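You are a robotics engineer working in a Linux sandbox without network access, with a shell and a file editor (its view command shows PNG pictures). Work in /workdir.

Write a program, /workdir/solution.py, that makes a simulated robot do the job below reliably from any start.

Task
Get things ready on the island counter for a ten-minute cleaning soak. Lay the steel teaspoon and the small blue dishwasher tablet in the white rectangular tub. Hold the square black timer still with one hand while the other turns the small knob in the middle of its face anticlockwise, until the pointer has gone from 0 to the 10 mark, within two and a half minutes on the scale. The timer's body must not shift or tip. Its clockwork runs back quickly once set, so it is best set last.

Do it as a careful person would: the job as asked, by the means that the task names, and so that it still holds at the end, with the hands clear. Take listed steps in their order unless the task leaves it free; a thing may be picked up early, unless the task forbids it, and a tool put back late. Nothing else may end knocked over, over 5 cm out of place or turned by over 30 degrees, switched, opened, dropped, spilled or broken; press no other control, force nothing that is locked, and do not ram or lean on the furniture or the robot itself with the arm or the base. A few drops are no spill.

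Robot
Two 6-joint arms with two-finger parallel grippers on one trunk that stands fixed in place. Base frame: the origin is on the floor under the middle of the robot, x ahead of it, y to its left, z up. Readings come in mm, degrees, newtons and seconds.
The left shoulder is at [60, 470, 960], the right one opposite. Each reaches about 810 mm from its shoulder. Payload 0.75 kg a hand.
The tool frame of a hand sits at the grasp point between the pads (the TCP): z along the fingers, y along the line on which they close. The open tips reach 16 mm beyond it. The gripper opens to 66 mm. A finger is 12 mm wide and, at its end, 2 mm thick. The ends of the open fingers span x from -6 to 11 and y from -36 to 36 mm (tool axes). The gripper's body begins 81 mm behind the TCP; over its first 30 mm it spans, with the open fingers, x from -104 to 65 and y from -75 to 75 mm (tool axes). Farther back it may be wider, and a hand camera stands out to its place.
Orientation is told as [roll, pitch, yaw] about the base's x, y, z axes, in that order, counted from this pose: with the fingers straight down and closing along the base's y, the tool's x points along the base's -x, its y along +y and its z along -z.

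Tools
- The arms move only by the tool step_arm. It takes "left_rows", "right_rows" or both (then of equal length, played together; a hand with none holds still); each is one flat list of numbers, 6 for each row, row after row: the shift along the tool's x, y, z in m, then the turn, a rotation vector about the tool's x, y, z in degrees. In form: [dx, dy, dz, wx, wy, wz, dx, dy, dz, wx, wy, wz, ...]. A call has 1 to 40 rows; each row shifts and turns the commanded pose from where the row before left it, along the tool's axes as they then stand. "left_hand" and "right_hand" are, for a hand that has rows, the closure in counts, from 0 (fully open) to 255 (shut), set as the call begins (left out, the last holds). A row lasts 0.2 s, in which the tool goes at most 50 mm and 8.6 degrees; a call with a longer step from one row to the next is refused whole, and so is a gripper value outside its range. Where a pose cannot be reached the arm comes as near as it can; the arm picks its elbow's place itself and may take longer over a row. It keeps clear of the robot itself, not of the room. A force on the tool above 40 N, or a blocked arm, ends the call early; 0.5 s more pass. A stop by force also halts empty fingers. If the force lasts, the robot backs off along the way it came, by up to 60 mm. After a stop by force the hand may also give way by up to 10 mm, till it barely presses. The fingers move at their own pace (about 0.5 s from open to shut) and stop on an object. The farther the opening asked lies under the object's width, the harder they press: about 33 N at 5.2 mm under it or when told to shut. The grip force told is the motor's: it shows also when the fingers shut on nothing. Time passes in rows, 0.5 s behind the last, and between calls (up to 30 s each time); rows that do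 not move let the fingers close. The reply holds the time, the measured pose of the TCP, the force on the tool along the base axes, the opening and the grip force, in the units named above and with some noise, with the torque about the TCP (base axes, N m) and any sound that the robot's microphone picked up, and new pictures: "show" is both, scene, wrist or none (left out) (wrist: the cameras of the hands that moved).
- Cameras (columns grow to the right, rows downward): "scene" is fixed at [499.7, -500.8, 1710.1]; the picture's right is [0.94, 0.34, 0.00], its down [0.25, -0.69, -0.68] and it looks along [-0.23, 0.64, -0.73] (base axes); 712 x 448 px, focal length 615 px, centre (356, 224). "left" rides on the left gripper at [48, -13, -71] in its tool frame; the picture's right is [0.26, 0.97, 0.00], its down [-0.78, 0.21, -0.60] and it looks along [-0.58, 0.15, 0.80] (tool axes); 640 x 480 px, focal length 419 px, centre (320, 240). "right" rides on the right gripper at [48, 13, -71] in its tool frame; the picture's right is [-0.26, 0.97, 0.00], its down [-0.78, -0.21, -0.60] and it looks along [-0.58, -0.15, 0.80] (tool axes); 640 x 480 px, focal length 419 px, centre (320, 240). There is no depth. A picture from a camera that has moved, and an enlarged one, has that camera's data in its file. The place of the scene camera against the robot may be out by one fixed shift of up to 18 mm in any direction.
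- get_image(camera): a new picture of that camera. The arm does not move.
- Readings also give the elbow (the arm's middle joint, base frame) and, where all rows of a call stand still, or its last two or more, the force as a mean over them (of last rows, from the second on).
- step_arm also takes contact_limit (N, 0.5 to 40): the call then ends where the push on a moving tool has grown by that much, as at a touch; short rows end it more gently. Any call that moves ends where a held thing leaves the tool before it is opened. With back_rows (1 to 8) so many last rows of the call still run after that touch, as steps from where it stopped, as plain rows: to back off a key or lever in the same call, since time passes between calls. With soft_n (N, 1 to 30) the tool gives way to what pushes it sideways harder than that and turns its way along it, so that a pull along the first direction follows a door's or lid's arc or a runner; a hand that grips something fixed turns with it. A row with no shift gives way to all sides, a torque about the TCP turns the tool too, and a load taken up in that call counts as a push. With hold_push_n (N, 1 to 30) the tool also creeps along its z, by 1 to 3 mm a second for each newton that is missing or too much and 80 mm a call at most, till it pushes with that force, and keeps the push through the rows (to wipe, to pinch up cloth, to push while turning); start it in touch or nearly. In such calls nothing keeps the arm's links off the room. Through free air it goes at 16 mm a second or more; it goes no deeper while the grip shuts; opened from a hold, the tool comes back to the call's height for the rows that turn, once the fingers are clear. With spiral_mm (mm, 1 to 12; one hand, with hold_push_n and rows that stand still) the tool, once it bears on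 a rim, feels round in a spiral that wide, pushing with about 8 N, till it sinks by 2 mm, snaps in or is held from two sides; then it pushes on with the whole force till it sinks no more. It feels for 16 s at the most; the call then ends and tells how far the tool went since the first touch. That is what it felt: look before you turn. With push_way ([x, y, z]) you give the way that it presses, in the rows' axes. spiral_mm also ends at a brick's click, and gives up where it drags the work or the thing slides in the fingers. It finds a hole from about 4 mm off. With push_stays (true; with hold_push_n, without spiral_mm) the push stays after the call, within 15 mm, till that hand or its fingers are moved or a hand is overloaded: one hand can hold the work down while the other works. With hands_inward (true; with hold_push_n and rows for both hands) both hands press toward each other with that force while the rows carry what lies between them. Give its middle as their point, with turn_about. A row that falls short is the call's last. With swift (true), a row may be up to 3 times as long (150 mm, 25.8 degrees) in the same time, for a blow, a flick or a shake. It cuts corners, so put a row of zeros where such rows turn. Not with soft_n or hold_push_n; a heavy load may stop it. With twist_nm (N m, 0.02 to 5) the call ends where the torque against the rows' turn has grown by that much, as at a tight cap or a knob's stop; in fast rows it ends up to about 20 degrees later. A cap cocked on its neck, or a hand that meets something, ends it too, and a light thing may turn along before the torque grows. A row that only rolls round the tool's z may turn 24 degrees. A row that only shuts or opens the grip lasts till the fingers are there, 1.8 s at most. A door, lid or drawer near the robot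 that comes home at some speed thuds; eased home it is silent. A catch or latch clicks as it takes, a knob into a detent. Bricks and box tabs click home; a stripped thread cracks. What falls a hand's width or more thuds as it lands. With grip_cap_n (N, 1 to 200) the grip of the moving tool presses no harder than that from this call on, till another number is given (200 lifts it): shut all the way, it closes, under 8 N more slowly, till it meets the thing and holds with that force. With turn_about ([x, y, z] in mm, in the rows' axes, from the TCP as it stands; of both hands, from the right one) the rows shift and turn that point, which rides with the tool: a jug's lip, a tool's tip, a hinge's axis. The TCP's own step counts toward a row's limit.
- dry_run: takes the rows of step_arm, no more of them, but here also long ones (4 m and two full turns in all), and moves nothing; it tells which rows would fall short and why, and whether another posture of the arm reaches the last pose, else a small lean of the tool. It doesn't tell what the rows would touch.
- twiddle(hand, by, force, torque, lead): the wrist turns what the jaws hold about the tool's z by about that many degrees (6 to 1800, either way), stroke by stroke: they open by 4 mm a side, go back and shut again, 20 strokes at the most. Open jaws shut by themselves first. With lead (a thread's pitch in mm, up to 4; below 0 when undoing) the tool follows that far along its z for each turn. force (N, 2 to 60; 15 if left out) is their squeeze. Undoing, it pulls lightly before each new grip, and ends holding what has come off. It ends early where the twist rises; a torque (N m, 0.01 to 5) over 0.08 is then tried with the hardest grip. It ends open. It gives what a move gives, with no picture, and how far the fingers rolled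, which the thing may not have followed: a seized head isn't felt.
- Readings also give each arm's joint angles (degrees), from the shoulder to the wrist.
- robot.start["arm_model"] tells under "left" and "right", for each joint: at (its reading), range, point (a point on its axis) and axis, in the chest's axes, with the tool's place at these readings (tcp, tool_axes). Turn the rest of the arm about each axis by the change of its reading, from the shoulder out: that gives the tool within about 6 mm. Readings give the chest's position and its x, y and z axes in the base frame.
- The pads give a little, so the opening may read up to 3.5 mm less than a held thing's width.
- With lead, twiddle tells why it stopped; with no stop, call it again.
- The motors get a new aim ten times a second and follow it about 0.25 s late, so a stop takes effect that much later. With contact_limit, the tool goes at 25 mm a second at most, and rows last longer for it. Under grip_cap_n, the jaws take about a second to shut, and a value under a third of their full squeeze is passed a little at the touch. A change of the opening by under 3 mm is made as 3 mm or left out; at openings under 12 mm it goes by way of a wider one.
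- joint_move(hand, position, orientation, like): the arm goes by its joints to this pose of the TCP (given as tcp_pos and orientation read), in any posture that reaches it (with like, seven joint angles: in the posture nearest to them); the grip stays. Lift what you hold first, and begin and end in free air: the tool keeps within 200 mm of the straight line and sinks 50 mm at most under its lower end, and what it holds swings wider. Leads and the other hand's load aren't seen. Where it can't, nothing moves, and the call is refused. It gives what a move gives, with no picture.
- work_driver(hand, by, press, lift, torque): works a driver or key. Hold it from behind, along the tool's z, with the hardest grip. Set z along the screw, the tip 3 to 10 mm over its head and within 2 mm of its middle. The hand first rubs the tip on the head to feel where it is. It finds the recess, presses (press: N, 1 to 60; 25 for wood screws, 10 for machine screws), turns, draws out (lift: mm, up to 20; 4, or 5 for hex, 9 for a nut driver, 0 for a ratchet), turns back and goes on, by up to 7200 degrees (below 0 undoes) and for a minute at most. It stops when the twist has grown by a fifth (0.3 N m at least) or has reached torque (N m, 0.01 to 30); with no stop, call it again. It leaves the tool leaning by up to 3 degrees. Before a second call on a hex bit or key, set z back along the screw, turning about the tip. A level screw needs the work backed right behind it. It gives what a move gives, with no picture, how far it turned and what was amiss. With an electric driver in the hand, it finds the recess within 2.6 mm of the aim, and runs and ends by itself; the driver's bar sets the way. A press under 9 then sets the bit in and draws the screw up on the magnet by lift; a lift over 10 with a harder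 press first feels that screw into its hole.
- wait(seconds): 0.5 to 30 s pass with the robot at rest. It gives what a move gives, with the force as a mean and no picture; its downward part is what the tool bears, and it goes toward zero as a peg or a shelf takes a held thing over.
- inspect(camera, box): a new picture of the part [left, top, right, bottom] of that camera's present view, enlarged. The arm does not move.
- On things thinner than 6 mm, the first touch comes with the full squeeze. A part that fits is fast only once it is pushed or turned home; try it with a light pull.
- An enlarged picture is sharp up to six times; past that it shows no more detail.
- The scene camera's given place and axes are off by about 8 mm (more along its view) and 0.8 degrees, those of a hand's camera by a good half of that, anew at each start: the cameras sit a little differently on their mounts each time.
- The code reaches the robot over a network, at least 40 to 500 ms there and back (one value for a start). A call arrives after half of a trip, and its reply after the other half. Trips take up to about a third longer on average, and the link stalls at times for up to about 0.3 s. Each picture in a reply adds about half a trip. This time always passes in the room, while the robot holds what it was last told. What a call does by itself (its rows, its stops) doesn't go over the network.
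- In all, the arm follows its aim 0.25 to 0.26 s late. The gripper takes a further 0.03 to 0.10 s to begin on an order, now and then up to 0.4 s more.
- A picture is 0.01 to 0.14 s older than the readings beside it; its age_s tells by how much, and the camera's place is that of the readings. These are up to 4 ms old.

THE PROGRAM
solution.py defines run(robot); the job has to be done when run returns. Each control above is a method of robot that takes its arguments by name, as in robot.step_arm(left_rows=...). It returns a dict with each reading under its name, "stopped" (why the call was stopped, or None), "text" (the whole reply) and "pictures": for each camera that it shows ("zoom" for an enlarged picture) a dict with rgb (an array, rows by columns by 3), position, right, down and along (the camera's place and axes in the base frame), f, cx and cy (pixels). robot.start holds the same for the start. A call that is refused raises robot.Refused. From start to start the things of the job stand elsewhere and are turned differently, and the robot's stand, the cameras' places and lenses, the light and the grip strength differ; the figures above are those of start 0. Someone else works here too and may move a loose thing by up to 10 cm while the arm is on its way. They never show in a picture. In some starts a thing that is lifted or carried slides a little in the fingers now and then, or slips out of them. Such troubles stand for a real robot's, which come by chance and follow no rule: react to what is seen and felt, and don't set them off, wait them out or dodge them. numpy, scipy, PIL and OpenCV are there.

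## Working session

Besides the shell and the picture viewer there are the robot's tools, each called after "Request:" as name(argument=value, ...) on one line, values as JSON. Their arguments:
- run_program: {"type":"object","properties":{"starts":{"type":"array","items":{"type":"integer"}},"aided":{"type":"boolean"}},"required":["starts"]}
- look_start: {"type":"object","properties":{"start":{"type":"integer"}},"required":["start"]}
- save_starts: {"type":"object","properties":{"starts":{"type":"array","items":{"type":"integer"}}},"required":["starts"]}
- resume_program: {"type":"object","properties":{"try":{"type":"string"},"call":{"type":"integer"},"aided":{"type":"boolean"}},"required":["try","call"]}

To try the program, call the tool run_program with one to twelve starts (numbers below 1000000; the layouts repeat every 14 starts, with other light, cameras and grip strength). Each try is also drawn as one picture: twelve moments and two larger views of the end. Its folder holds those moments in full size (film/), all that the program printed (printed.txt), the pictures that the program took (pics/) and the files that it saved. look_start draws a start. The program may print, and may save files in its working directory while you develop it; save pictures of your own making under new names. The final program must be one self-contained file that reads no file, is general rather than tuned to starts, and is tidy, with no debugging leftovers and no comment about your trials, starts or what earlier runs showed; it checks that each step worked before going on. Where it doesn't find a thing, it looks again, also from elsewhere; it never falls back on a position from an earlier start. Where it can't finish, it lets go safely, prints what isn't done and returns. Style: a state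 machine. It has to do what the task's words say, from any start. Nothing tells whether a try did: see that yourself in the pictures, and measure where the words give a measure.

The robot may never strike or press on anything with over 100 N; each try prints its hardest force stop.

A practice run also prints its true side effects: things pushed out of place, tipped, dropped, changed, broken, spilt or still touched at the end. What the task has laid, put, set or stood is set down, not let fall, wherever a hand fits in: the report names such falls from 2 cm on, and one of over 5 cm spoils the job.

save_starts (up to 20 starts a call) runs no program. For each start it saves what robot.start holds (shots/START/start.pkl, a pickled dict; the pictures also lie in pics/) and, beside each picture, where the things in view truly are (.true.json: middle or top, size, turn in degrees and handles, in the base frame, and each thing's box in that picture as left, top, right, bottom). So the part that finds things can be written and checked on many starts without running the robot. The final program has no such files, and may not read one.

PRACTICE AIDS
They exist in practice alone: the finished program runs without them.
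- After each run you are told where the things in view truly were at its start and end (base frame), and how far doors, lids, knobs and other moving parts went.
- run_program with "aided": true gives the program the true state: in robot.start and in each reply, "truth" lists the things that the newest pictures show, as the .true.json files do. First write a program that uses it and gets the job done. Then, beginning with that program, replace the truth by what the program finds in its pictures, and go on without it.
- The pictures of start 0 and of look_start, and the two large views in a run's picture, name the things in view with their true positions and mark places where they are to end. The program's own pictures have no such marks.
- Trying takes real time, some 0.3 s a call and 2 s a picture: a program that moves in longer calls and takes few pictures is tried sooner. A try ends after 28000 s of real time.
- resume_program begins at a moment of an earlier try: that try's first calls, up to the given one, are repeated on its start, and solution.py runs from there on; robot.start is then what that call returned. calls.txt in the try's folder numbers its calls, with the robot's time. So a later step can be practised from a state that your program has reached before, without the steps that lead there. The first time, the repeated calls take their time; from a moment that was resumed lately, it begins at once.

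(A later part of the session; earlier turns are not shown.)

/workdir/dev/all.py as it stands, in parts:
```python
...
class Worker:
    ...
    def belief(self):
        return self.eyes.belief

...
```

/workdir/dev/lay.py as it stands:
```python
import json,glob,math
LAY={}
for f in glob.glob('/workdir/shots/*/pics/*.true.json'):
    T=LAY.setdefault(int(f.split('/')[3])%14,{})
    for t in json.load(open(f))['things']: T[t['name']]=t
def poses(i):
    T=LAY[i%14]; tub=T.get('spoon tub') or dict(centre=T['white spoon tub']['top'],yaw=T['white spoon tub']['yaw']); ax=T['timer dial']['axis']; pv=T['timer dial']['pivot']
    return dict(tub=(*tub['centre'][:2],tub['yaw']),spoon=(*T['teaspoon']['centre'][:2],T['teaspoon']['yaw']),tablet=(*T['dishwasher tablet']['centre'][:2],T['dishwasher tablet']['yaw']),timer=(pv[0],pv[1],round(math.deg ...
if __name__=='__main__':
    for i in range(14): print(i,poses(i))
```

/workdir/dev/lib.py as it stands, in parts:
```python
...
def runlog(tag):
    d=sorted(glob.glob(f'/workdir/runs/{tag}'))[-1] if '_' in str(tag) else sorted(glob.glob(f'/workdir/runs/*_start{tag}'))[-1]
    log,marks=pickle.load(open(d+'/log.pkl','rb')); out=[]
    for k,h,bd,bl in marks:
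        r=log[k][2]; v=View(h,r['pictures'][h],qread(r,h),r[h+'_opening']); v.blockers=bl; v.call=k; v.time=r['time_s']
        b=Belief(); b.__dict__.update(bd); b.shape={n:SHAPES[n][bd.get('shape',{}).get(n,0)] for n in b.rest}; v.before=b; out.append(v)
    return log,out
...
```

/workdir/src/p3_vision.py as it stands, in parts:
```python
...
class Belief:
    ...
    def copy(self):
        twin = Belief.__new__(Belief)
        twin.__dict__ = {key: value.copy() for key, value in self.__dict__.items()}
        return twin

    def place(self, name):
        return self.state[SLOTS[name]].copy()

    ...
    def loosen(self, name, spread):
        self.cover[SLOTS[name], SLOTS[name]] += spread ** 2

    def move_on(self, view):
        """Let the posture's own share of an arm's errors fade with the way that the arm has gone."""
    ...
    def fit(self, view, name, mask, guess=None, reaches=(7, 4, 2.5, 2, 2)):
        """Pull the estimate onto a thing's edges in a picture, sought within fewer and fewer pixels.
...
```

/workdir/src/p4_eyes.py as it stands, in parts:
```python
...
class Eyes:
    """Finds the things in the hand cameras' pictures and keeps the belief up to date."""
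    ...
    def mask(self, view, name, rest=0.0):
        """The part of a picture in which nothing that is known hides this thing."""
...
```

```bash
cd /workdir && cat -n src/p8* 
```

```text
     1	
     2	
     3	# ----------------------------------------------------------------------------------------- job
     4	
     5	STEPS = {"stock": "finding the things", "spoon": "laying the teaspoon in the tub", "tablet": "laying the tablet in the tub",
     6	         "tub": "sliding the tub back to its place", "timer": "setting the timer to ten minutes"}
     7	MOST_TRIES, MOST_HALTS, MOST_STATES = 9, 12, 250
     8	GRIPS = {"spoon": (22, 1.5, 13), "tablet": (14, 11, 39), "tub": (20, 0.5, 9),  # force, least and greatest width
     9	         "timer": (12, 39, 54), "knob": (26, 18, 28)}
    10	EASY_REACH = 635.0  # the tub is easy to fill when its middle is this near a shoulder
    11	LEEWAY, TWIST = 45.0, 25.0  # the tub may be left this far from where it stood, and turned so much
    12	MARK, TOLERANCE = 60.0, 15.0  # the pointer's angle at ten minutes, and two and a half minutes
    13	WOUND, RUN_BACK = 69.0, 1.05  # it is wound to this angle, as it runs back so far a second while the hands withdraw
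    14	CORNERS = np.array([[x, y, 0] for x in (-1, 1) for y in (-1, 1)])
    15	STROKES = (72, 42, 32, 24)  # how far the hand swings for each grip on the knob, by the room that it has
    16	
    17	TimerPlan = namedtuple("TimerPlan", "cost turn hold stroke")
    18	
    19	
    20	class Job(Worker):
    21	    """The state machine: each state is a method that does one step, checks it, and returns the next state."""
    22	
    23	    def __init__(self, robot):
    24	        super().__init__(robot)
    25	        self.tries = dict.fromkeys(STEPS, 0)
    26	        self.doubted = {}  # things that have to be looked for, and about where
    27	        self.unmoved = set()  # things that a second look has found in their place
    28	        self.home = None  # where the tub belongs
    29	        self.slid = self.drawn = self.relayed = self.timer_set = False
    30	        self.target = self.lie = self.site = self.plan = self.hold = self.stroke = None
    31	        self.setting = 0.0, 0.0  # the pointer's angle, and when it stood there
    32	
    33	    def run(self):
    34	        state, halts = self.unfold, 0
    35	        for _ in range(MOST_STATES):
    36	            try:
    37	                state = state()
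    38	            except Halted as reason:
    39	                print(f"Halted: {reason}")
    40	                halts += 1
    41	                state = self.recover if halts < MOST_HALTS else self.finish
    42	            if state is None:
    43	                return
    44	        self.finish()
    45	
    46	    # ---- choosing, recovering and ending
    47	
    48	    def pending(self):
    49	        if self.home is None:
    50	            return ["stock", "spoon", "tablet", "timer"]
    51	        off = self.belief.place("tub") - self.home
    52	        return ([name for name in ("spoon", "tablet") if name not in self.belief.contents()]
    53	                + ["tub"] * bool(length(off[:2]) > LEEWAY or abs(wrap(off[2], 180)) > TWIST) + ["timer"] * (not self.timer_set))
    54	
    55	    def choose(self):
    56	        if self.doubted:
    57	            return self.seek
    58	        if self.load:
    59	            return self.carry_over
    60	        step = next((step for step in self.pending() if self.tries[step] < MOST_TRIES), None)
    61	        if step is None or (self.home is None and step != "stock"):
    62	            return self.finish
    63	        self.target = step
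    64	        if step == "timer" and step not in self.unmoved:
    65	            self.doubt(step)
    66	            return self.seek
    67	        self.tries[step] += 1
    68	        if step in SHAPES and step not in self.belief.shape:
    69	            self.doubt(step)
    70	            return self.search
    71	        return {"stock": self.take_stock, "tub": self.plan_return, "timer": self.plan_timer}.get(step, self.plan_transfer)
    72	
    73	    def recover(self):
    74	        """Get the hands back into free air, and have another look at whatever they may have disturbed."""
    75	        for hand in self.load:
    76	            self.arms.grip(hand, 0, GRIPS[self.target][0])
    77	        slipped = [hand for hand in self.load if not self.holds(hand)]
    78	        for hand in slipped:
    79	            self.unload(hand)
    80	        for hand in list(self.way_in)[::-1]:
    81	            self.withdraw(hand)
    82	        self.unmoved.clear()
    83	        if not slipped:
    84	            for name in {*HULLS, self.target} & set(self.belief.shape):
    85	                self.doubt(name)
    86	        return self.choose
    87	
    88	    def finish(self):
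    89	        """Leave nothing in the hands, and tell what is not done."""
    90	        for hand in [*self.load, *list(self.way_in)[::-1]]:
    91	            with contextlib.suppress(Halted):
    92	                if hand in self.load:
    93	                    tool = self.tool(hand)
    94	                    self.glide(hand, [shift(z=COUNTER + 10 - tool[2, 3]) @ tool], 5, free=False, resumes=0, contact_limit=15)
    95	            with contextlib.suppress(Halted):
    96	                if self.load.pop(hand, None) is not None:
    97	                    self.way_in[hand] = Leg(shift(z=[70, 0]) @ self.tool(hand), self.arms.opening(hand) + 12)
    98	                self.withdraw(hand)
    99	        undone = [STEPS[step] for step in self.pending()]
   100	        print("Not done: " + "; ".join(undone) if undone else "The spoon and the tablet are in the tub, and the timer is set.")
   101	
   102	    # ---- finding the things
   103	
   104	    def unfold(self):
   105	        ways = {hand: np.array([self.arms.joints(hand) + [0, -12, 0, 0, -8, 0], PARK]) for hand in SIDE}
   106	        self.arms.follow(ways, free=False)
   107	        for hand in SIDE:
   108	            self.arms.anchor(hand)
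   109	        return self.choose
   110	
   111	    def take_stock(self):
   112	        self.eyes = Eyes()
   113	        views = self.survey(0 if self.tries["stock"] == 1 else 5)
   114	        for hand in SIDE:
   115	            self.eyes.calibrate_mount([view for view in views if view.hand == hand])
   116	        if not self.eyes.calibrate_arms(views):
   117	            self.tries["stock"] += 1
   118	            return self.choose
   119	        for name in ("tablet", "spoon"):
   120	            self.eyes.locate(views, name, *WORK_AREA)
   121	        self.belief.counter, self.home = self.eyes.counter_edges(views), self.belief.place("tub")
   122	        return self.choose
   123	
   124	    def doubt(self, name, clue=None):
   125	        self.doubted[name] = self.belief.place(name)[:2] if clue is None else clue[:2]
   126	
   127	    def next_doubt(self):
   128	        return min(self.doubted, key=list(SHAPES).index)
   129	
   130	    def check(self, view, sought=None):
   131	        """Fit the known things to a picture, and doubt a large one that is plainly gone from its place."""
   132	        fits = self.eyes.review(view, sought)
   133	        for name, fit in fits.items():
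   134	            if name in HULLS and name not in self.unmoved and fit.probes >= 50 and fit.hits < 0.35 * fit.probes:
   135	                self.doubt(name)
   136	        return fits.get(sought)
   137	
   138	    def confirms(self, hand, name):
   139	        """Look from where the hand is; tells whether this thing is in its place and nothing is in doubt."""
   140	        fit = self.check(self.view(hand), name)
   141	        if fit and name not in self.unmoved and not (fit.good or (name in HULLS and fit.hits >= max(15, 0.7 * fit.probes))):
   142	            self.doubt(name)
   143	        return not self.doubted
   144	
   145	    def look_at(self, points, distance, height, views):
   146	        """Add a picture of some points to a list, by the nearer or the loaded hand, from a new side."""
   147	        hands = list(self.load) or sorted(SIDE, key=lambda hand: length(self.tool(hand)[:3, 3] - points.mean(0)))
   148	        view = self.peer(viewing(points, distance, height, [self.belief.camera(v)[:3, 3] for v in views]), hands)
   149	        views += [view] if view else []
   150	        return view
   151	
   152	    def seek(self):
   153	        """Look for a doubted thing about its last place, from up to three sides."""
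   154	        name = self.next_doubt()
   155	        clue, before, views = self.doubted[name], self.belief.place(name), []
   156	        if name == "tub" or (name != "timer" and self.belief.within_tub(clue)):
   157	            points = carry(self.belief.pose("tub"), CORNERS * [50, 25, 0] + TUB_WALL * Z)
   158	        else:
   159	            points = CORNERS * 45 + [*clue, COUNTER + (TIMER_SIDE + 20 if name == "timer" else 10)]
   160	        for distance in (320, 350, 350) if name in HULLS else (230, 280, 320):
   161	            if self.look_at(points, distance, 240 if name == "timer" else 110, views):
   162	                fit = self.check(views[-1], name)
   163	                if self.next_doubt() != name:
   164	                    return self.seek
   165	                if (fit and fit.good and fit.hits > 40) or self.eyes.find(views, name, clue - 130, clue + 130):
   166	                    return self.found(name, before)
   167	        return self.search
   168	
   169	    def search(self):
   170	        """Look for a doubted thing all over the counter: from high up, and for a small one also patch by patch."""
   171	        name = self.next_doubt()
   172	        clue, before, views = self.doubted[name], self.belief.place(name), self.survey(5)
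   173	        for view in views:
   174	            self.check(view)
   175	        if self.next_doubt() != name:
   176	            return self.seek
   177	        if self.eyes.find(views, name, *WORK_AREA):
   178	            return self.found(name, before)
   179	        if name in HULLS:
   180	            return self.finish
   181	        patches = level_grid(255, 340, 170, COUNTER + 10).reshape(-1, 3) + [*WORK_AREA.mean(0), 0]
   182	        for patch in sorted(patches[self.belief.inside_counter(patches) > -20], key=lambda p: length(p[:2] - clue)):
   183	            views = []
   184	            if self.look_at(CORNERS * 60 + patch, 260, 110, views):
   185	                self.eyes.review(views[0])
   186	                if self.eyes.find(views, name, patch[:2] - 130, patch[:2] + 130):
   187	                    return self.found(name, before)
   188	        del self.doubted[name]
   189	        self.belief.forget(name)
   190	        self.tries[name] += 4
   191	        return self.choose
   192	
   193	    def found(self, name, before):
   194	        del self.doubted[name]
   195	        moved = self.belief.place(name) - before
   196	        if length(moved[:2]) < 8:
   197	            self.unmoved.add(name)
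   198	        elif name == "tub":
   199	            for thing in self.belief.contents():
   200	                self.belief.forget(thing)
   201	                self.doubt(thing, self.belief.place("tub"))
   202	            if not self.slid:  # someone else has given it a new place
   203	                self.home, self.drawn = self.home + moved, False
   204	        self.slid &= name != "tub"
   205	        return self.choose
   206	
   207	    # ---- the spoon and the tablet
   208	
   209	    def transfer_plan(self, site, hands, belief=None):
   210	        return self.best_plan(transferring(self.target, self.lie, site), hands, EASY, 1 if belief else 3, belief)
   211	
   212	    def plan_transfer(self):
   213	        """Go straight into the tub if that is easy; else draw the tub nearer, or move the thing to a better place."""
   214	        tub, self.lie, self.site = self.belief.place("tub"), self.belief.shape[self.target], in_tub
   215	        reaches = {hand: length(SHOULDER[hand][:2] - tub[:2]) for hand in SIDE}
   216	        placer = min(reaches, key=reaches.get)
   217	        hands = [placer] + [OTHER[placer]] * bool(reaches[OTHER[placer]] < EASY_REACH + 60)
   218	        too_far = reaches[placer] - EASY_REACH
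   219	        self.plan = self.transfer_plan(in_tub, hands) if too_far < 70 or self.drawn else None
   220	        if too_far > 15 and not self.drawn and (self.plan is None or self.plan.cost > 25):
   221	            self.drawn, way = True, unit(SHOULDER[placer][:2] - tub[:2])
   222	            return self.start_slide(self.slide_plan(tub + np.r_[too_far * way, 0]))
   223	        if self.plan.cost > 25 and not self.relayed:
   224	            relay = self.transfer_plan(on_counter(placer), [OTHER[placer], placer])
   225	            if relay.cost + 25 < self.plan.cost:
   226	                self.plan, self.site = relay, on_counter(placer)
   227	        if self.plan.cost < INFEASIBLE:
   228	            return self.approach
   229	        self.tries[self.target] += 2
   230	        return self.make_room(tub, 60, lambda belief: self.transfer_plan(in_tub, hands, belief).cost, INFEASIBLE)
   231	
   232	    def approach(self):
   233	        """Bring the hand before the thing, and make sure that the thing is where the plan has it."""
   234	        hand = self.plan.hand
   235	        self.park(OTHER[hand])
   236	        self.reach(hand, self.plan.legs[0])
   237	        self.belief.loosen(self.target, 2)
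   238	        if not self.confirms(hand, self.target):
   239	            return self.choose
   240	        return self.proceed(self.slide_tub if self.target == "tub" else self.pick, self.approach)
   241	
   242	    def proceed(self, onwards, again):
   243	        """Fit the plan to the latest look: go on if it still starts about where the hand is, else come anew."""
   244	        hand = self.plan.hand
   245	        self.plan = self.planner(hand).revised(self.plan)
   246	        if self.plan.cost >= INFEASIBLE:
   247	            return self.choose
   248	        return onwards if stride(np.array([self.tool(hand), self.plan.legs[0].poses[0]]))[0] < 20 else again
   249	
   250	    def holds(self, hand):
   251	        return self.arms.opening(hand) >= GRIPS[self.target][1]
   252	
   253	    def unload(self, hand):
   254	        del self.load[hand]
   255	        self.doubt(self.target, self.tool(hand)[:3, 3])
   256	
   257	    def pick(self):
   258	        name, hand, leg = self.target, self.plan.hand, self.plan.legs[0]
   259	        self.enter(hand, leg, [3, 2.5, 3])
   260	        self.pinch(hand, *GRIPS[name])
   261	        self.load[hand] = moved_balls(undo(self.tool(hand)) @ self.belief.pose(name), self.lie.balls)
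   262	        self.belief.forget(name)
   263	        self.unmoved.discard(name)
   264	        self.plan = self.plan._replace(family=transferring(name, self.lie, self.site, False, self.plan.choice[:4]))
   265	        self.withdraw(hand)
   266	        return self.carry_over
   267	
   268	    def carry_over(self):
   269	        """Take the thing to its site; if the tub is now out of this grasp's reach, to the counter instead."""
   270	        hand = self.plan.hand
   271	        self.plan = self.planner(hand).revised(self.plan)
   272	        if self.plan.cost >= INFEASIBLE:
   273	            self.site = on_counter(hand)
   274	            self.plan = self.planner(hand).best(transferring(self.target, self.lie, self.site, False, self.plan.choice[:4]))
   275	        if self.plan.cost >= INFEASIBLE:
   276	            return self.finish
   277	        if self.holds(hand):
   278	            self.reach(hand, self.plan.legs[0])
   279	        if not self.holds(hand):
   280	            raise Halted(f"the {self.target} has slipped out")
   281	        if not self.confirms(hand, "tub" if self.site is in_tub else None):
   282	            return self.choose
   283	        return self.proceed(self.lay, self.carry_over)
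   284	
   285	    def lay(self):
   286	        hand = self.plan.hand
   287	        self.enter(hand, self.plan.legs[0], [4, 4, 4])
   288	        self.unload(hand)
   289	        self.withdraw(hand)
   290	        self.relayed = self.site is not in_tub
   291	        self.unmoved.clear()
   292	        return self.choose
   293	
   294	    # ---- the tub
   295	
   296	    def slide_plan(self, goal, slack=45.0):
   297	        family, ends = sliding(goal, slack), np.array([goal, self.belief.place("tub")])[:, :2]
   298	        hands = sorted(SIDE, key=lambda hand: length(ends - SHOULDER[hand][:2]).max())
   299	        return self.best_plan(family, hands, 3 * EASY)
   300	
   301	    def make_room(self, centre, radius, cost_of, to_beat):
   302	        """Slide the tub to that place about a centre at which the next step costs least, if that helps."""
   303	        best = to_beat - EASY, None
   304	        for angle, twist in itertools.product(range(0, 360, 45), (0, 5 - TWIST, TWIST - 5)):
   305	            trial = self.belief.copy()
   306	            trial.state[SLOTS["tub"]] = goal = centre + radius * spin("z", angle)[:3, 0] + twist * Z
   307	            cost = cost_of(trial) + abs(twist) / 10 if self.belief.inside_counter(goal) > 55 else np.inf
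   308	            if cost < best[0]:
   309	                slide = self.slide_plan(goal, 0.5)
   310	                best = min(best, (cost + slide.cost, slide), key=lambda entry: entry[0])
   311	        return self.start_slide(best[1]) if best[1] else self.choose
   312	
   313	    def start_slide(self, plan):
   314	        self.target, self.plan = "tub", plan
   315	        return self.approach if plan.cost < INFEASIBLE else self.choose
   316	
   317	    def plan_return(self):
   318	        return self.start_slide(self.slide_plan(self.home, 28))
   319	
   320	    def slide_tub(self):
   321	        hand, (down, along, up) = self.plan.hand, self.plan.legs
   322	        self.enter(hand, down, [3, 2, 3])
   323	        self.pinch(hand, *GRIPS["tub"])
   324	        start, self.slid, self.way_in[hand] = self.tool(hand), True, up
   325	        self.glide(hand, shift(z=1) @ along.poses, 12, free=False)
   326	        for name in ["tub", *self.belief.contents()]:
   327	            self.belief.displace(name, self.tool(hand) @ undo(start), 5)
   328	        self.doubt("tub")
   329	        self.withdraw(hand)
   330	        return self.choose
   331	
   332	    # ---- the timer
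   333	
   334	    def timer_plan(self, belief):
   335	        plans = []
   336	        for extra, stroke in enumerate(STROKES):
   337	            for hand in SIDE:
   338	                planner = self.planner(hand, belief=belief)
   339	                turn = planner.best(turning(stroke), searches=1)
   340	                if turn.cost < INFEASIBLE:
   341	                    holder = self.planner(OTHER[hand], planner.swept(turn), belief)
   342	                    hold = holder.best(RIM_PINCH)
   343	                    hold = hold if hold.cost < INFEASIBLE else holder.best(TOP_PRESS)
   344	                    plans.append(TimerPlan(turn.cost + hold.cost + 10 * extra, turn, hold, stroke))
   345	            if any(plan.cost < EASY + 10 * extra for plan in plans):
   346	                break
   347	        return min(plans, key=lambda plan: plan.cost, default=TimerPlan(np.inf, None, None, None))
   348	
   349	    def plan_timer(self):
   350	        cost, self.plan, self.hold, self.stroke = self.timer_plan(self.belief)
   351	        if cost < INFEASIBLE:
   352	            return self.hold_timer
   353	        self.tries["timer"] += 2
   354	        self.unmoved.discard("timer")
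   355	        return self.make_room(self.home, LEEWAY - 6, lambda belief: self.timer_plan(belief).cost, INFEASIBLE + EASY)
   356	
   357	    def hold_timer(self):
   358	        holder, turner = self.hold.hand, self.plan.hand
   359	        self.park(turner)
   360	        for plan in (self.hold, self.plan):
   361	            self.reach(plan.hand, plan.legs[0])
   362	        if self.tries["timer"] < MOST_TRIES - 3:
   363	            self.unmoved.discard("timer")
   364	        if not (self.confirms(turner, "timer") and self.confirms(holder, None)):
   365	            return self.choose
   366	        self.hold = self.planner(holder, self.planner(turner).swept(self.plan)).revised(self.hold)
   367	        if self.hold.cost >= INFEASIBLE:
   368	            return self.choose
   369	        leg = self.hold.legs[0]
   370	        if self.hold.family is RIM_PINCH:
   371	            self.enter(holder, leg, [3, 0.8, 3])
   372	            self.pinch(holder, *GRIPS["timer"])
   373	        else:
   374	            self.enter(holder, leg, [3, 3, 3])
   375	            self.bear_down(holder, shift(z=-HOVER) @ leg.poses[-1], 7)
   376	        self.belief.loosen("timer", 1.2)
   377	        return self.turn_knob
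   378	
   379	    def pointer(self):
   380	        angle, then = self.setting
   381	        return max(0.0, angle - RUN_BACK * (self.arms.time() - then))
   382	
   383	    def read_pointer(self, view):
   384	        self.eyes.review(view)
   385	        angle = self.eyes.pointer(view)
   386	        if angle is not None:
   387	            self.setting = angle, self.arms.time()
   388	        return angle is not None
   389	
   390	    def turn_knob(self):
   391	        """One stroke: pinch the knob, swing it on as far as is wanted or possible, and let it go."""
   392	        hand = self.plan.hand
   393	        self.read_pointer(self.view(hand))
   394	        self.plan = self.planner(hand).revised(self.plan)
   395	        if self.plan.cost >= INFEASIBLE:
   396	            raise Halted("the knob is out of reach")
   397	        leg, dial = self.plan.legs[0], self.belief.pose("timer") @ DIAL
   398	        self.enter(hand, leg._replace(poses=leg.poses[:3]), [1.5, 1, 1.5])
   399	        self.pinch(hand, *GRIPS["knob"])
   400	        angle = self.pointer()
   401	        swing = float(np.clip(WOUND - angle, 0, self.stroke))
   402	        turns = dial @ spin("z", np.linspace(0, swing, 7)) @ undo(dial)
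   403	        self.glide(hand, turns[1:] @ leg.poses[2], 22, free=False)
   404	        self.arms.grip(hand, leg.opening)
   405	        self.setting = angle + swing, self.arms.time() - 0.7
   406	        if angle + swing > WOUND - 5:
   407	            self.withdraw(hand, 20)
   408	            return self.check_pointer
   409	        self.glide(hand, turns[::-2] @ leg.poses[1], 32)
   410	        return self.turn_knob
   411	
   412	    def check_pointer(self):
   413	        hand = self.plan.hand
   414	        if not self.read_pointer(self.view(hand)):
   415	            dial = self.belief.pose("timer") @ DIAL
   416	            sight = viewing(carry(dial, scale_points([MARK - 30, MARK + 10])), 170, 60, facing=dial[:3, :3])
   417	            self.read_pointer(self.peer(sight, [hand]) or self.view(hand))
   418	        if self.pointer() > MARK - 6:
   419	            return self.let_go
   420	        self.tries["timer"] += 1
   421	        if self.tries["timer"] > MOST_TRIES:
   422	            return self.let_go
   423	        self.reach(hand, self.plan.legs[0])
   424	        return self.turn_knob
   425	
   426	    def let_go(self):
   427	        self.withdraw(self.hold.hand, 20)
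   428	        self.read_pointer(self.view(self.plan.hand))
   429	        if self.pointer() > MARK + 8:
   430	            self.arms.wait((self.pointer() - MARK - 4) / RUN_BACK)
   431	        self.timer_set = abs(self.pointer() - MARK) < TOLERANCE - 3
   432	        return self.finish if self.timer_set else self.choose
   433	
   434	
   435	def run(robot):
   436	    Job(robot).run()
```

```bash
cd /workdir/dev && cat t16.py t17.py ed.py; cat wrap.py
```

```text
from lib import *
log,V=runlog('022_start36'); ims=[]
for v in V:
    if v.call in (82,90,91):
        for sp in (4,12):
            E=Eyes(); E.belief=v.before.copy(); E.belief.move_on(v); E.belief.loosen('timer',.5); b=E.belief.place('timer'); f=E.follow(v,'timer',20,sp)
            print(v.call,v.hand,sp,f.hits,f.probes,round(f.surprise,1),f.good,E.belief.place('timer')-b,v.joints,log[v.call][2]['pictures'][v.hand].get('age_s'))
        ims.append(overlay(v,v.before))
sheet(ims,2,640)
from lib import *
from multiprocessing import Pool
cv2.setNumThreads(1)
def one(tag):
    out=[]; n=0
    try: log,V=runlog(tag)
    except Exception as e: return f'{tag} skip',0
    tr=open(f'/workdir/runs/{tag}/trace.txt').read()
    if 'FAULT move' in tr: return '',0
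    for v in V[8:]:
        E=Eyes(); E.belief=v.before.copy(); E.belief.move_on(v)
        for name in HULLS:
            if name not in E.belief.shape: continue
            E.belief.loosen(name,.5); m=E.mask(v,name); f=E.belief.fit(v,name,m); n+=f.probes>=30
            if not f.good and f.probes>=30:
                g=E.belief.fit(v,name,m,None,(14,9,6,4,2.5,2,2))
                out.append(f'{tag} {v.call} {v.hand[0]} {name} {f.hits}/{f.probes} s{f.surprise:.0f} -> {g.hits}/{g.probes} s{g.surprise:.0f} {"GOOD" if g.good and g.merit>6 else ""} {g.belief.place(name)-E.belief.place(name)}')
            elif f.good: E.belief=f.belief
    return '\n'.join(out),n
tags=[d.split('/')[-1] for d in sorted(glob.glob('/workdir/runs/01[6-9]_*')+glob.glob('/workdir/runs/02*_*'))]; N=0
with Pool(2) as p:
    for o,n in p.imap(one,tags):
        N+=n
        if o: print(o,flush=True)
print(N)
def sub(f,a,b,n=1):
    import glob
    f=glob.glob(f'/workdir/src/{f}*.py')[0] if len(f)==2 else f
    s=open(f).read(); assert s.count(a)>=1,(f,a)
    if n==1: assert s.count(a)==1,(f,a,s.count(a))
    open(f,'w').write(s.replace(a,b))
def between(f,a,b,new):
    import glob
    f=glob.glob(f'/workdir/src/{f}*.py')[0] if len(f)==2 else f
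    s=open(f).read(); i=s.index(a); j=s.index(b,i+1) if b else len(s); open(f,'w').write(s[:i]+new+s[j:])


# ---- dev only
import pickle as _pickle, time as _time, traceback as _tb
np.set_printoptions(precision=1, suppress=True, linewidth=200)
class _Proxy:
    def __init__(s, r): s._r=r; s.log=[('start',{},r.start)]; s.start=r.start; s.Refused=r.Refused; s.marks=[]
    def __getattr__(s,n):
        f=getattr(s._r,n)
        def g(**k):
            try: out=f(**k)
            except s.Refused as e: s.log.append((n,k,str(e))); _say('REFUSED',n,e); raise
            s.log.append((n,k,out))
            if out.get('stopped'): _say('STOPPED',len(s.log)-1,out['stopped'])
            return out
        return g
_LINES=[]; _TRAIL=[]
def _say(*a): _LINES.append(' '.join(map(str,a)))
def _hook(cls,name,before=None,after=None):
    f=getattr(cls,name)
    @functools.wraps(f)
    def g(self,*a,**k):
        if before: before(self,*a,**k)
        out=f(self,*a,**k)
        if after: after(self,out,*a,**k)
        return out
    setattr(cls,name,g)
def _state(n):
    def b(s,*a):
        _say(f'{s.arms.time():6.1f} #{len(s.arms.robot.log)} {n} {s.target} {list(s.doubted) or ""}'+(f' plan {s.plan.hand[0]} {s.plan.cost:.1f} {s.plan.choice}' if n in('approach','lay','hold_timer') else '')+(f' hold {s.hold.cost:.1f} {s.hold.choice} {s.stroke}' if n=='hold_timer' else ''))
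        if n in 'recover search slide_tub pick turn_knob take_stock seek'.split(): _TRAIL.append(n[:4]+(':'+min(s.doubted,key=list(SHAPES).index)[:3] if n=='seek' else ''))
    return b
for _n in 'recover finish take_stock seek search plan_transfer approach pick carry_over lay make_room plan_return slide_tub plan_timer hold_timer turn_knob check_pointer let_go'.split(): _hook(Job,_n,_state(_n))
_hook(Worker,'view',after=lambda s,v,hand: s.arms.robot.marks.append((len(s.arms.robot.log)-1,hand,s.belief.copy(),v.blockers)))
_hook(Eyes,'review',before=lambda s,v,*a: setattr(s,'_b',s.belief.copy()),after=lambda s,f,v,*a: _say('     look',v.hand[0],round(v.opening,1),' '.join(f'{n}:{x.hits}/{x.probes}{"*"*x.good}{s.belief.place(n)-s._b.place(n) if x.good else ""}' for n,x in f.items() if x.probes>8)))
_hook(Eyes,'pointer',after=lambda s,a,v: _say('     pointer',a and round(a,1)))
_hook(Job,'found',before=lambda s,n,b: _say('     found',n,s.belief.place(n),s.belief.rest[n],[x is s.belief.shape[n] for x in SHAPES[n]].index(True),'moved',s.belief.place(n)-b))
_hook(Worker,'enter',after=lambda s,o,hand,leg,*a,**k: _say('     entered',(undo(leg.poses[-1])@s.tool(hand))[:3,3],'dz',round(s.tool(hand)[2,3]-leg.poses[-1][2,3],1)))
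_hook(Worker,'glide',after=lambda s,o,hand,poses,*a,**k: k.get('free',True) and _say('       glided',hand[0],len(poses),(undo(poses[-1])@s.tool(hand))[:3,3],np.round(100*(s.arms.joints(hand)-s.belief.joints(hand,poses[-1]))).astype(int),s.arms.time()))
_hook(Eyes,'agreement',after=lambda s,a,v: _say('     agreement',round(a,2)))
_hook(Arms,'grip',after=lambda s,o,hand,opening,*a: opening or _say('     grip',o))
_run=run
def run(robot):
    p=_Proxy(robot); t=_time.process_time()
    try: _run(p)
    except Exception: _say(_tb.format_exc()); print('CRASH',_tb.format_exc()[-300:])
    finally:
        print(' '.join(_TRAIL),'cpu',round(_time.process_time()-t),'calls',len(p.log))
        open('trace.txt','w').write('\n'.join(_LINES)+'\n')
        _pickle.dump((p.log,[(k,h,{**b.__dict__,'shape':{n:[x is sh for x in SHAPES[n]].index(True) for n,sh in b.shape.items()}},bl) for k,h,b,bl in p.marks]),open('log.pkl','wb'))
```

```bash
cd /workdir/dev && export OMP_NUM_THREADS=1 OPENBLAS_NUM_THREADS=1 && cat > t18.py <<'E'
from lib import *
log,V=runlog('022_start36')
for v in V:
    if v.call in (82,):
        E=Eyes(); E.belief=v.before.copy(); E.belief.move_on(v); E.belief.loosen('timer',.5)
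        m=E.mask(v,'timer')
        for sp in (0,4):
            b=E.belief.copy(); b.loosen('timer',sp)
            for r in ((7,4,2.5,2,2),(14,9,6,4,2.5,2,2)):
                f=b.fit(v,'timer',m,None,r); print(sp,r,f.hits,f.probes,round(f.surprise,1),round(f.merit,1),f.belief.place('timer')-b.place('timer'))
E
python t18.py; grep -n "look\|#" ../runs/022_start36/trace.txt | sed -n '25,70p' | cut -c1-170
```

```text
0 (7, 4, 2.5, 2, 2) 13 84 1.6 -46.6 [-0.1  0.1  0. ]
0 (14, 9, 6, 4, 2.5, 2, 2) 77 82 10.5 14.3 [0.5 0.  0.1]
4 (7, 4, 2.5, 2, 2) 31 89 2.3 -32.5 [ 3.4  1.7 -1.6]
4 (14, 9, 6, 4, 2.5, 2, 2) 45 92 8.1 -23.5 [ 3.1  4.9 -4. ]
42:     look l 35.5 tub:48/48*[-0.4  0.3 -0. ]
44: 207.6 #53 recover tablet 
46: 211.0 #54 seek tablet ['tablet']
47:     look l 66.0 tub:141/156*[ 0.3 -0.3  0.2] spoon:31/64
49: 216.3 #57 plan_retake tablet 
50: 216.3 #57 plan_retake tablet 
51: 216.3 #57 plan_return tub 
52: 216.3 #57 approach tub  plan l 1.8 [ 3.8 -0.3  1.2 39.  -0.4  0.2  0.4 -1.9  2.4  0.2]
53:     look l 29.9 tub:99/99*[-0.4  0.2 -0.2] spoon:23/42
54: 259.7 #60 slide_tub tub 
58: 271.8 #65 seek tub ['tub']
59:     look l 66.0 tub:190/196*[-0.2 -0.9 -0.2] tablet:49/52*[-0.7 -0.4 -0.5] spoon:41/66
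61: 286.7 #69 seek timer ['timer']
62:     look l 66.0 timer:96/100*[-1.2 -0.9 -0.1]
64: 300.0 #72 plan_timer timer 
65: 300.0 #72 hold_timer timer  plan r 2.0 [42.2 -0.   5.9] hold 7.9 [101.6  -8.6 -11.9   1.5   0.6] 72
66:     look r 46.1 timer:22/85
67: 316.9 #75 seek timer ['timer']
68:     look r 66.0 timer:116/133*[ 0.8 -0.4  0.1] tub:255/260*[-0.7 -0.3 -0.2] tablet:24/24 spoon:29/56
70: 332.2 #79 plan_timer timer 
71: 332.2 #79 hold_timer timer  plan r 2.0 [41.2  0.1  6.3] hold 8.1 [101.2  -7.9 -12.1   2.    0. ] 72
72:     look r 46.1 timer:13/84
73: 353.6 #83 seek timer ['timer']
74:     look r 66.0 timer:163/168*[0.4 0.1 0. ] tub:256/260*[-0.2 -0.2  0. ] tablet:23/24 spoon:32/54
76: 368.3 #87 plan_timer timer 
77: 368.3 #87 hold_timer timer  plan r 2.0 [42.5  0.1  6. ] hold 8.1 [101.1  -7.8 -12.1   1.3   0. ] 72
78:     look r 46.1 timer:78/85*[ 0.5 -0.  -0. ]
79:     look l 66.0 timer:50/50*[-0.1  1.  -0.6] tub:35/45
86: 402.8 #97 turn_knob timer 
87:     look r 46.1 timer:79/84*[-0.3 -0.6  0.9]
92: 418.0 #103 check_pointer timer 
93:     look r 46.1 timer:78/85*[ 0.5  0.7 -0.5]
95: 419.1 #104 let_go timer 
96:     look r 46.1 timer:79/87*[-0.2 -0.1  0. ]
98: 424.5 #107 finish timer 
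```

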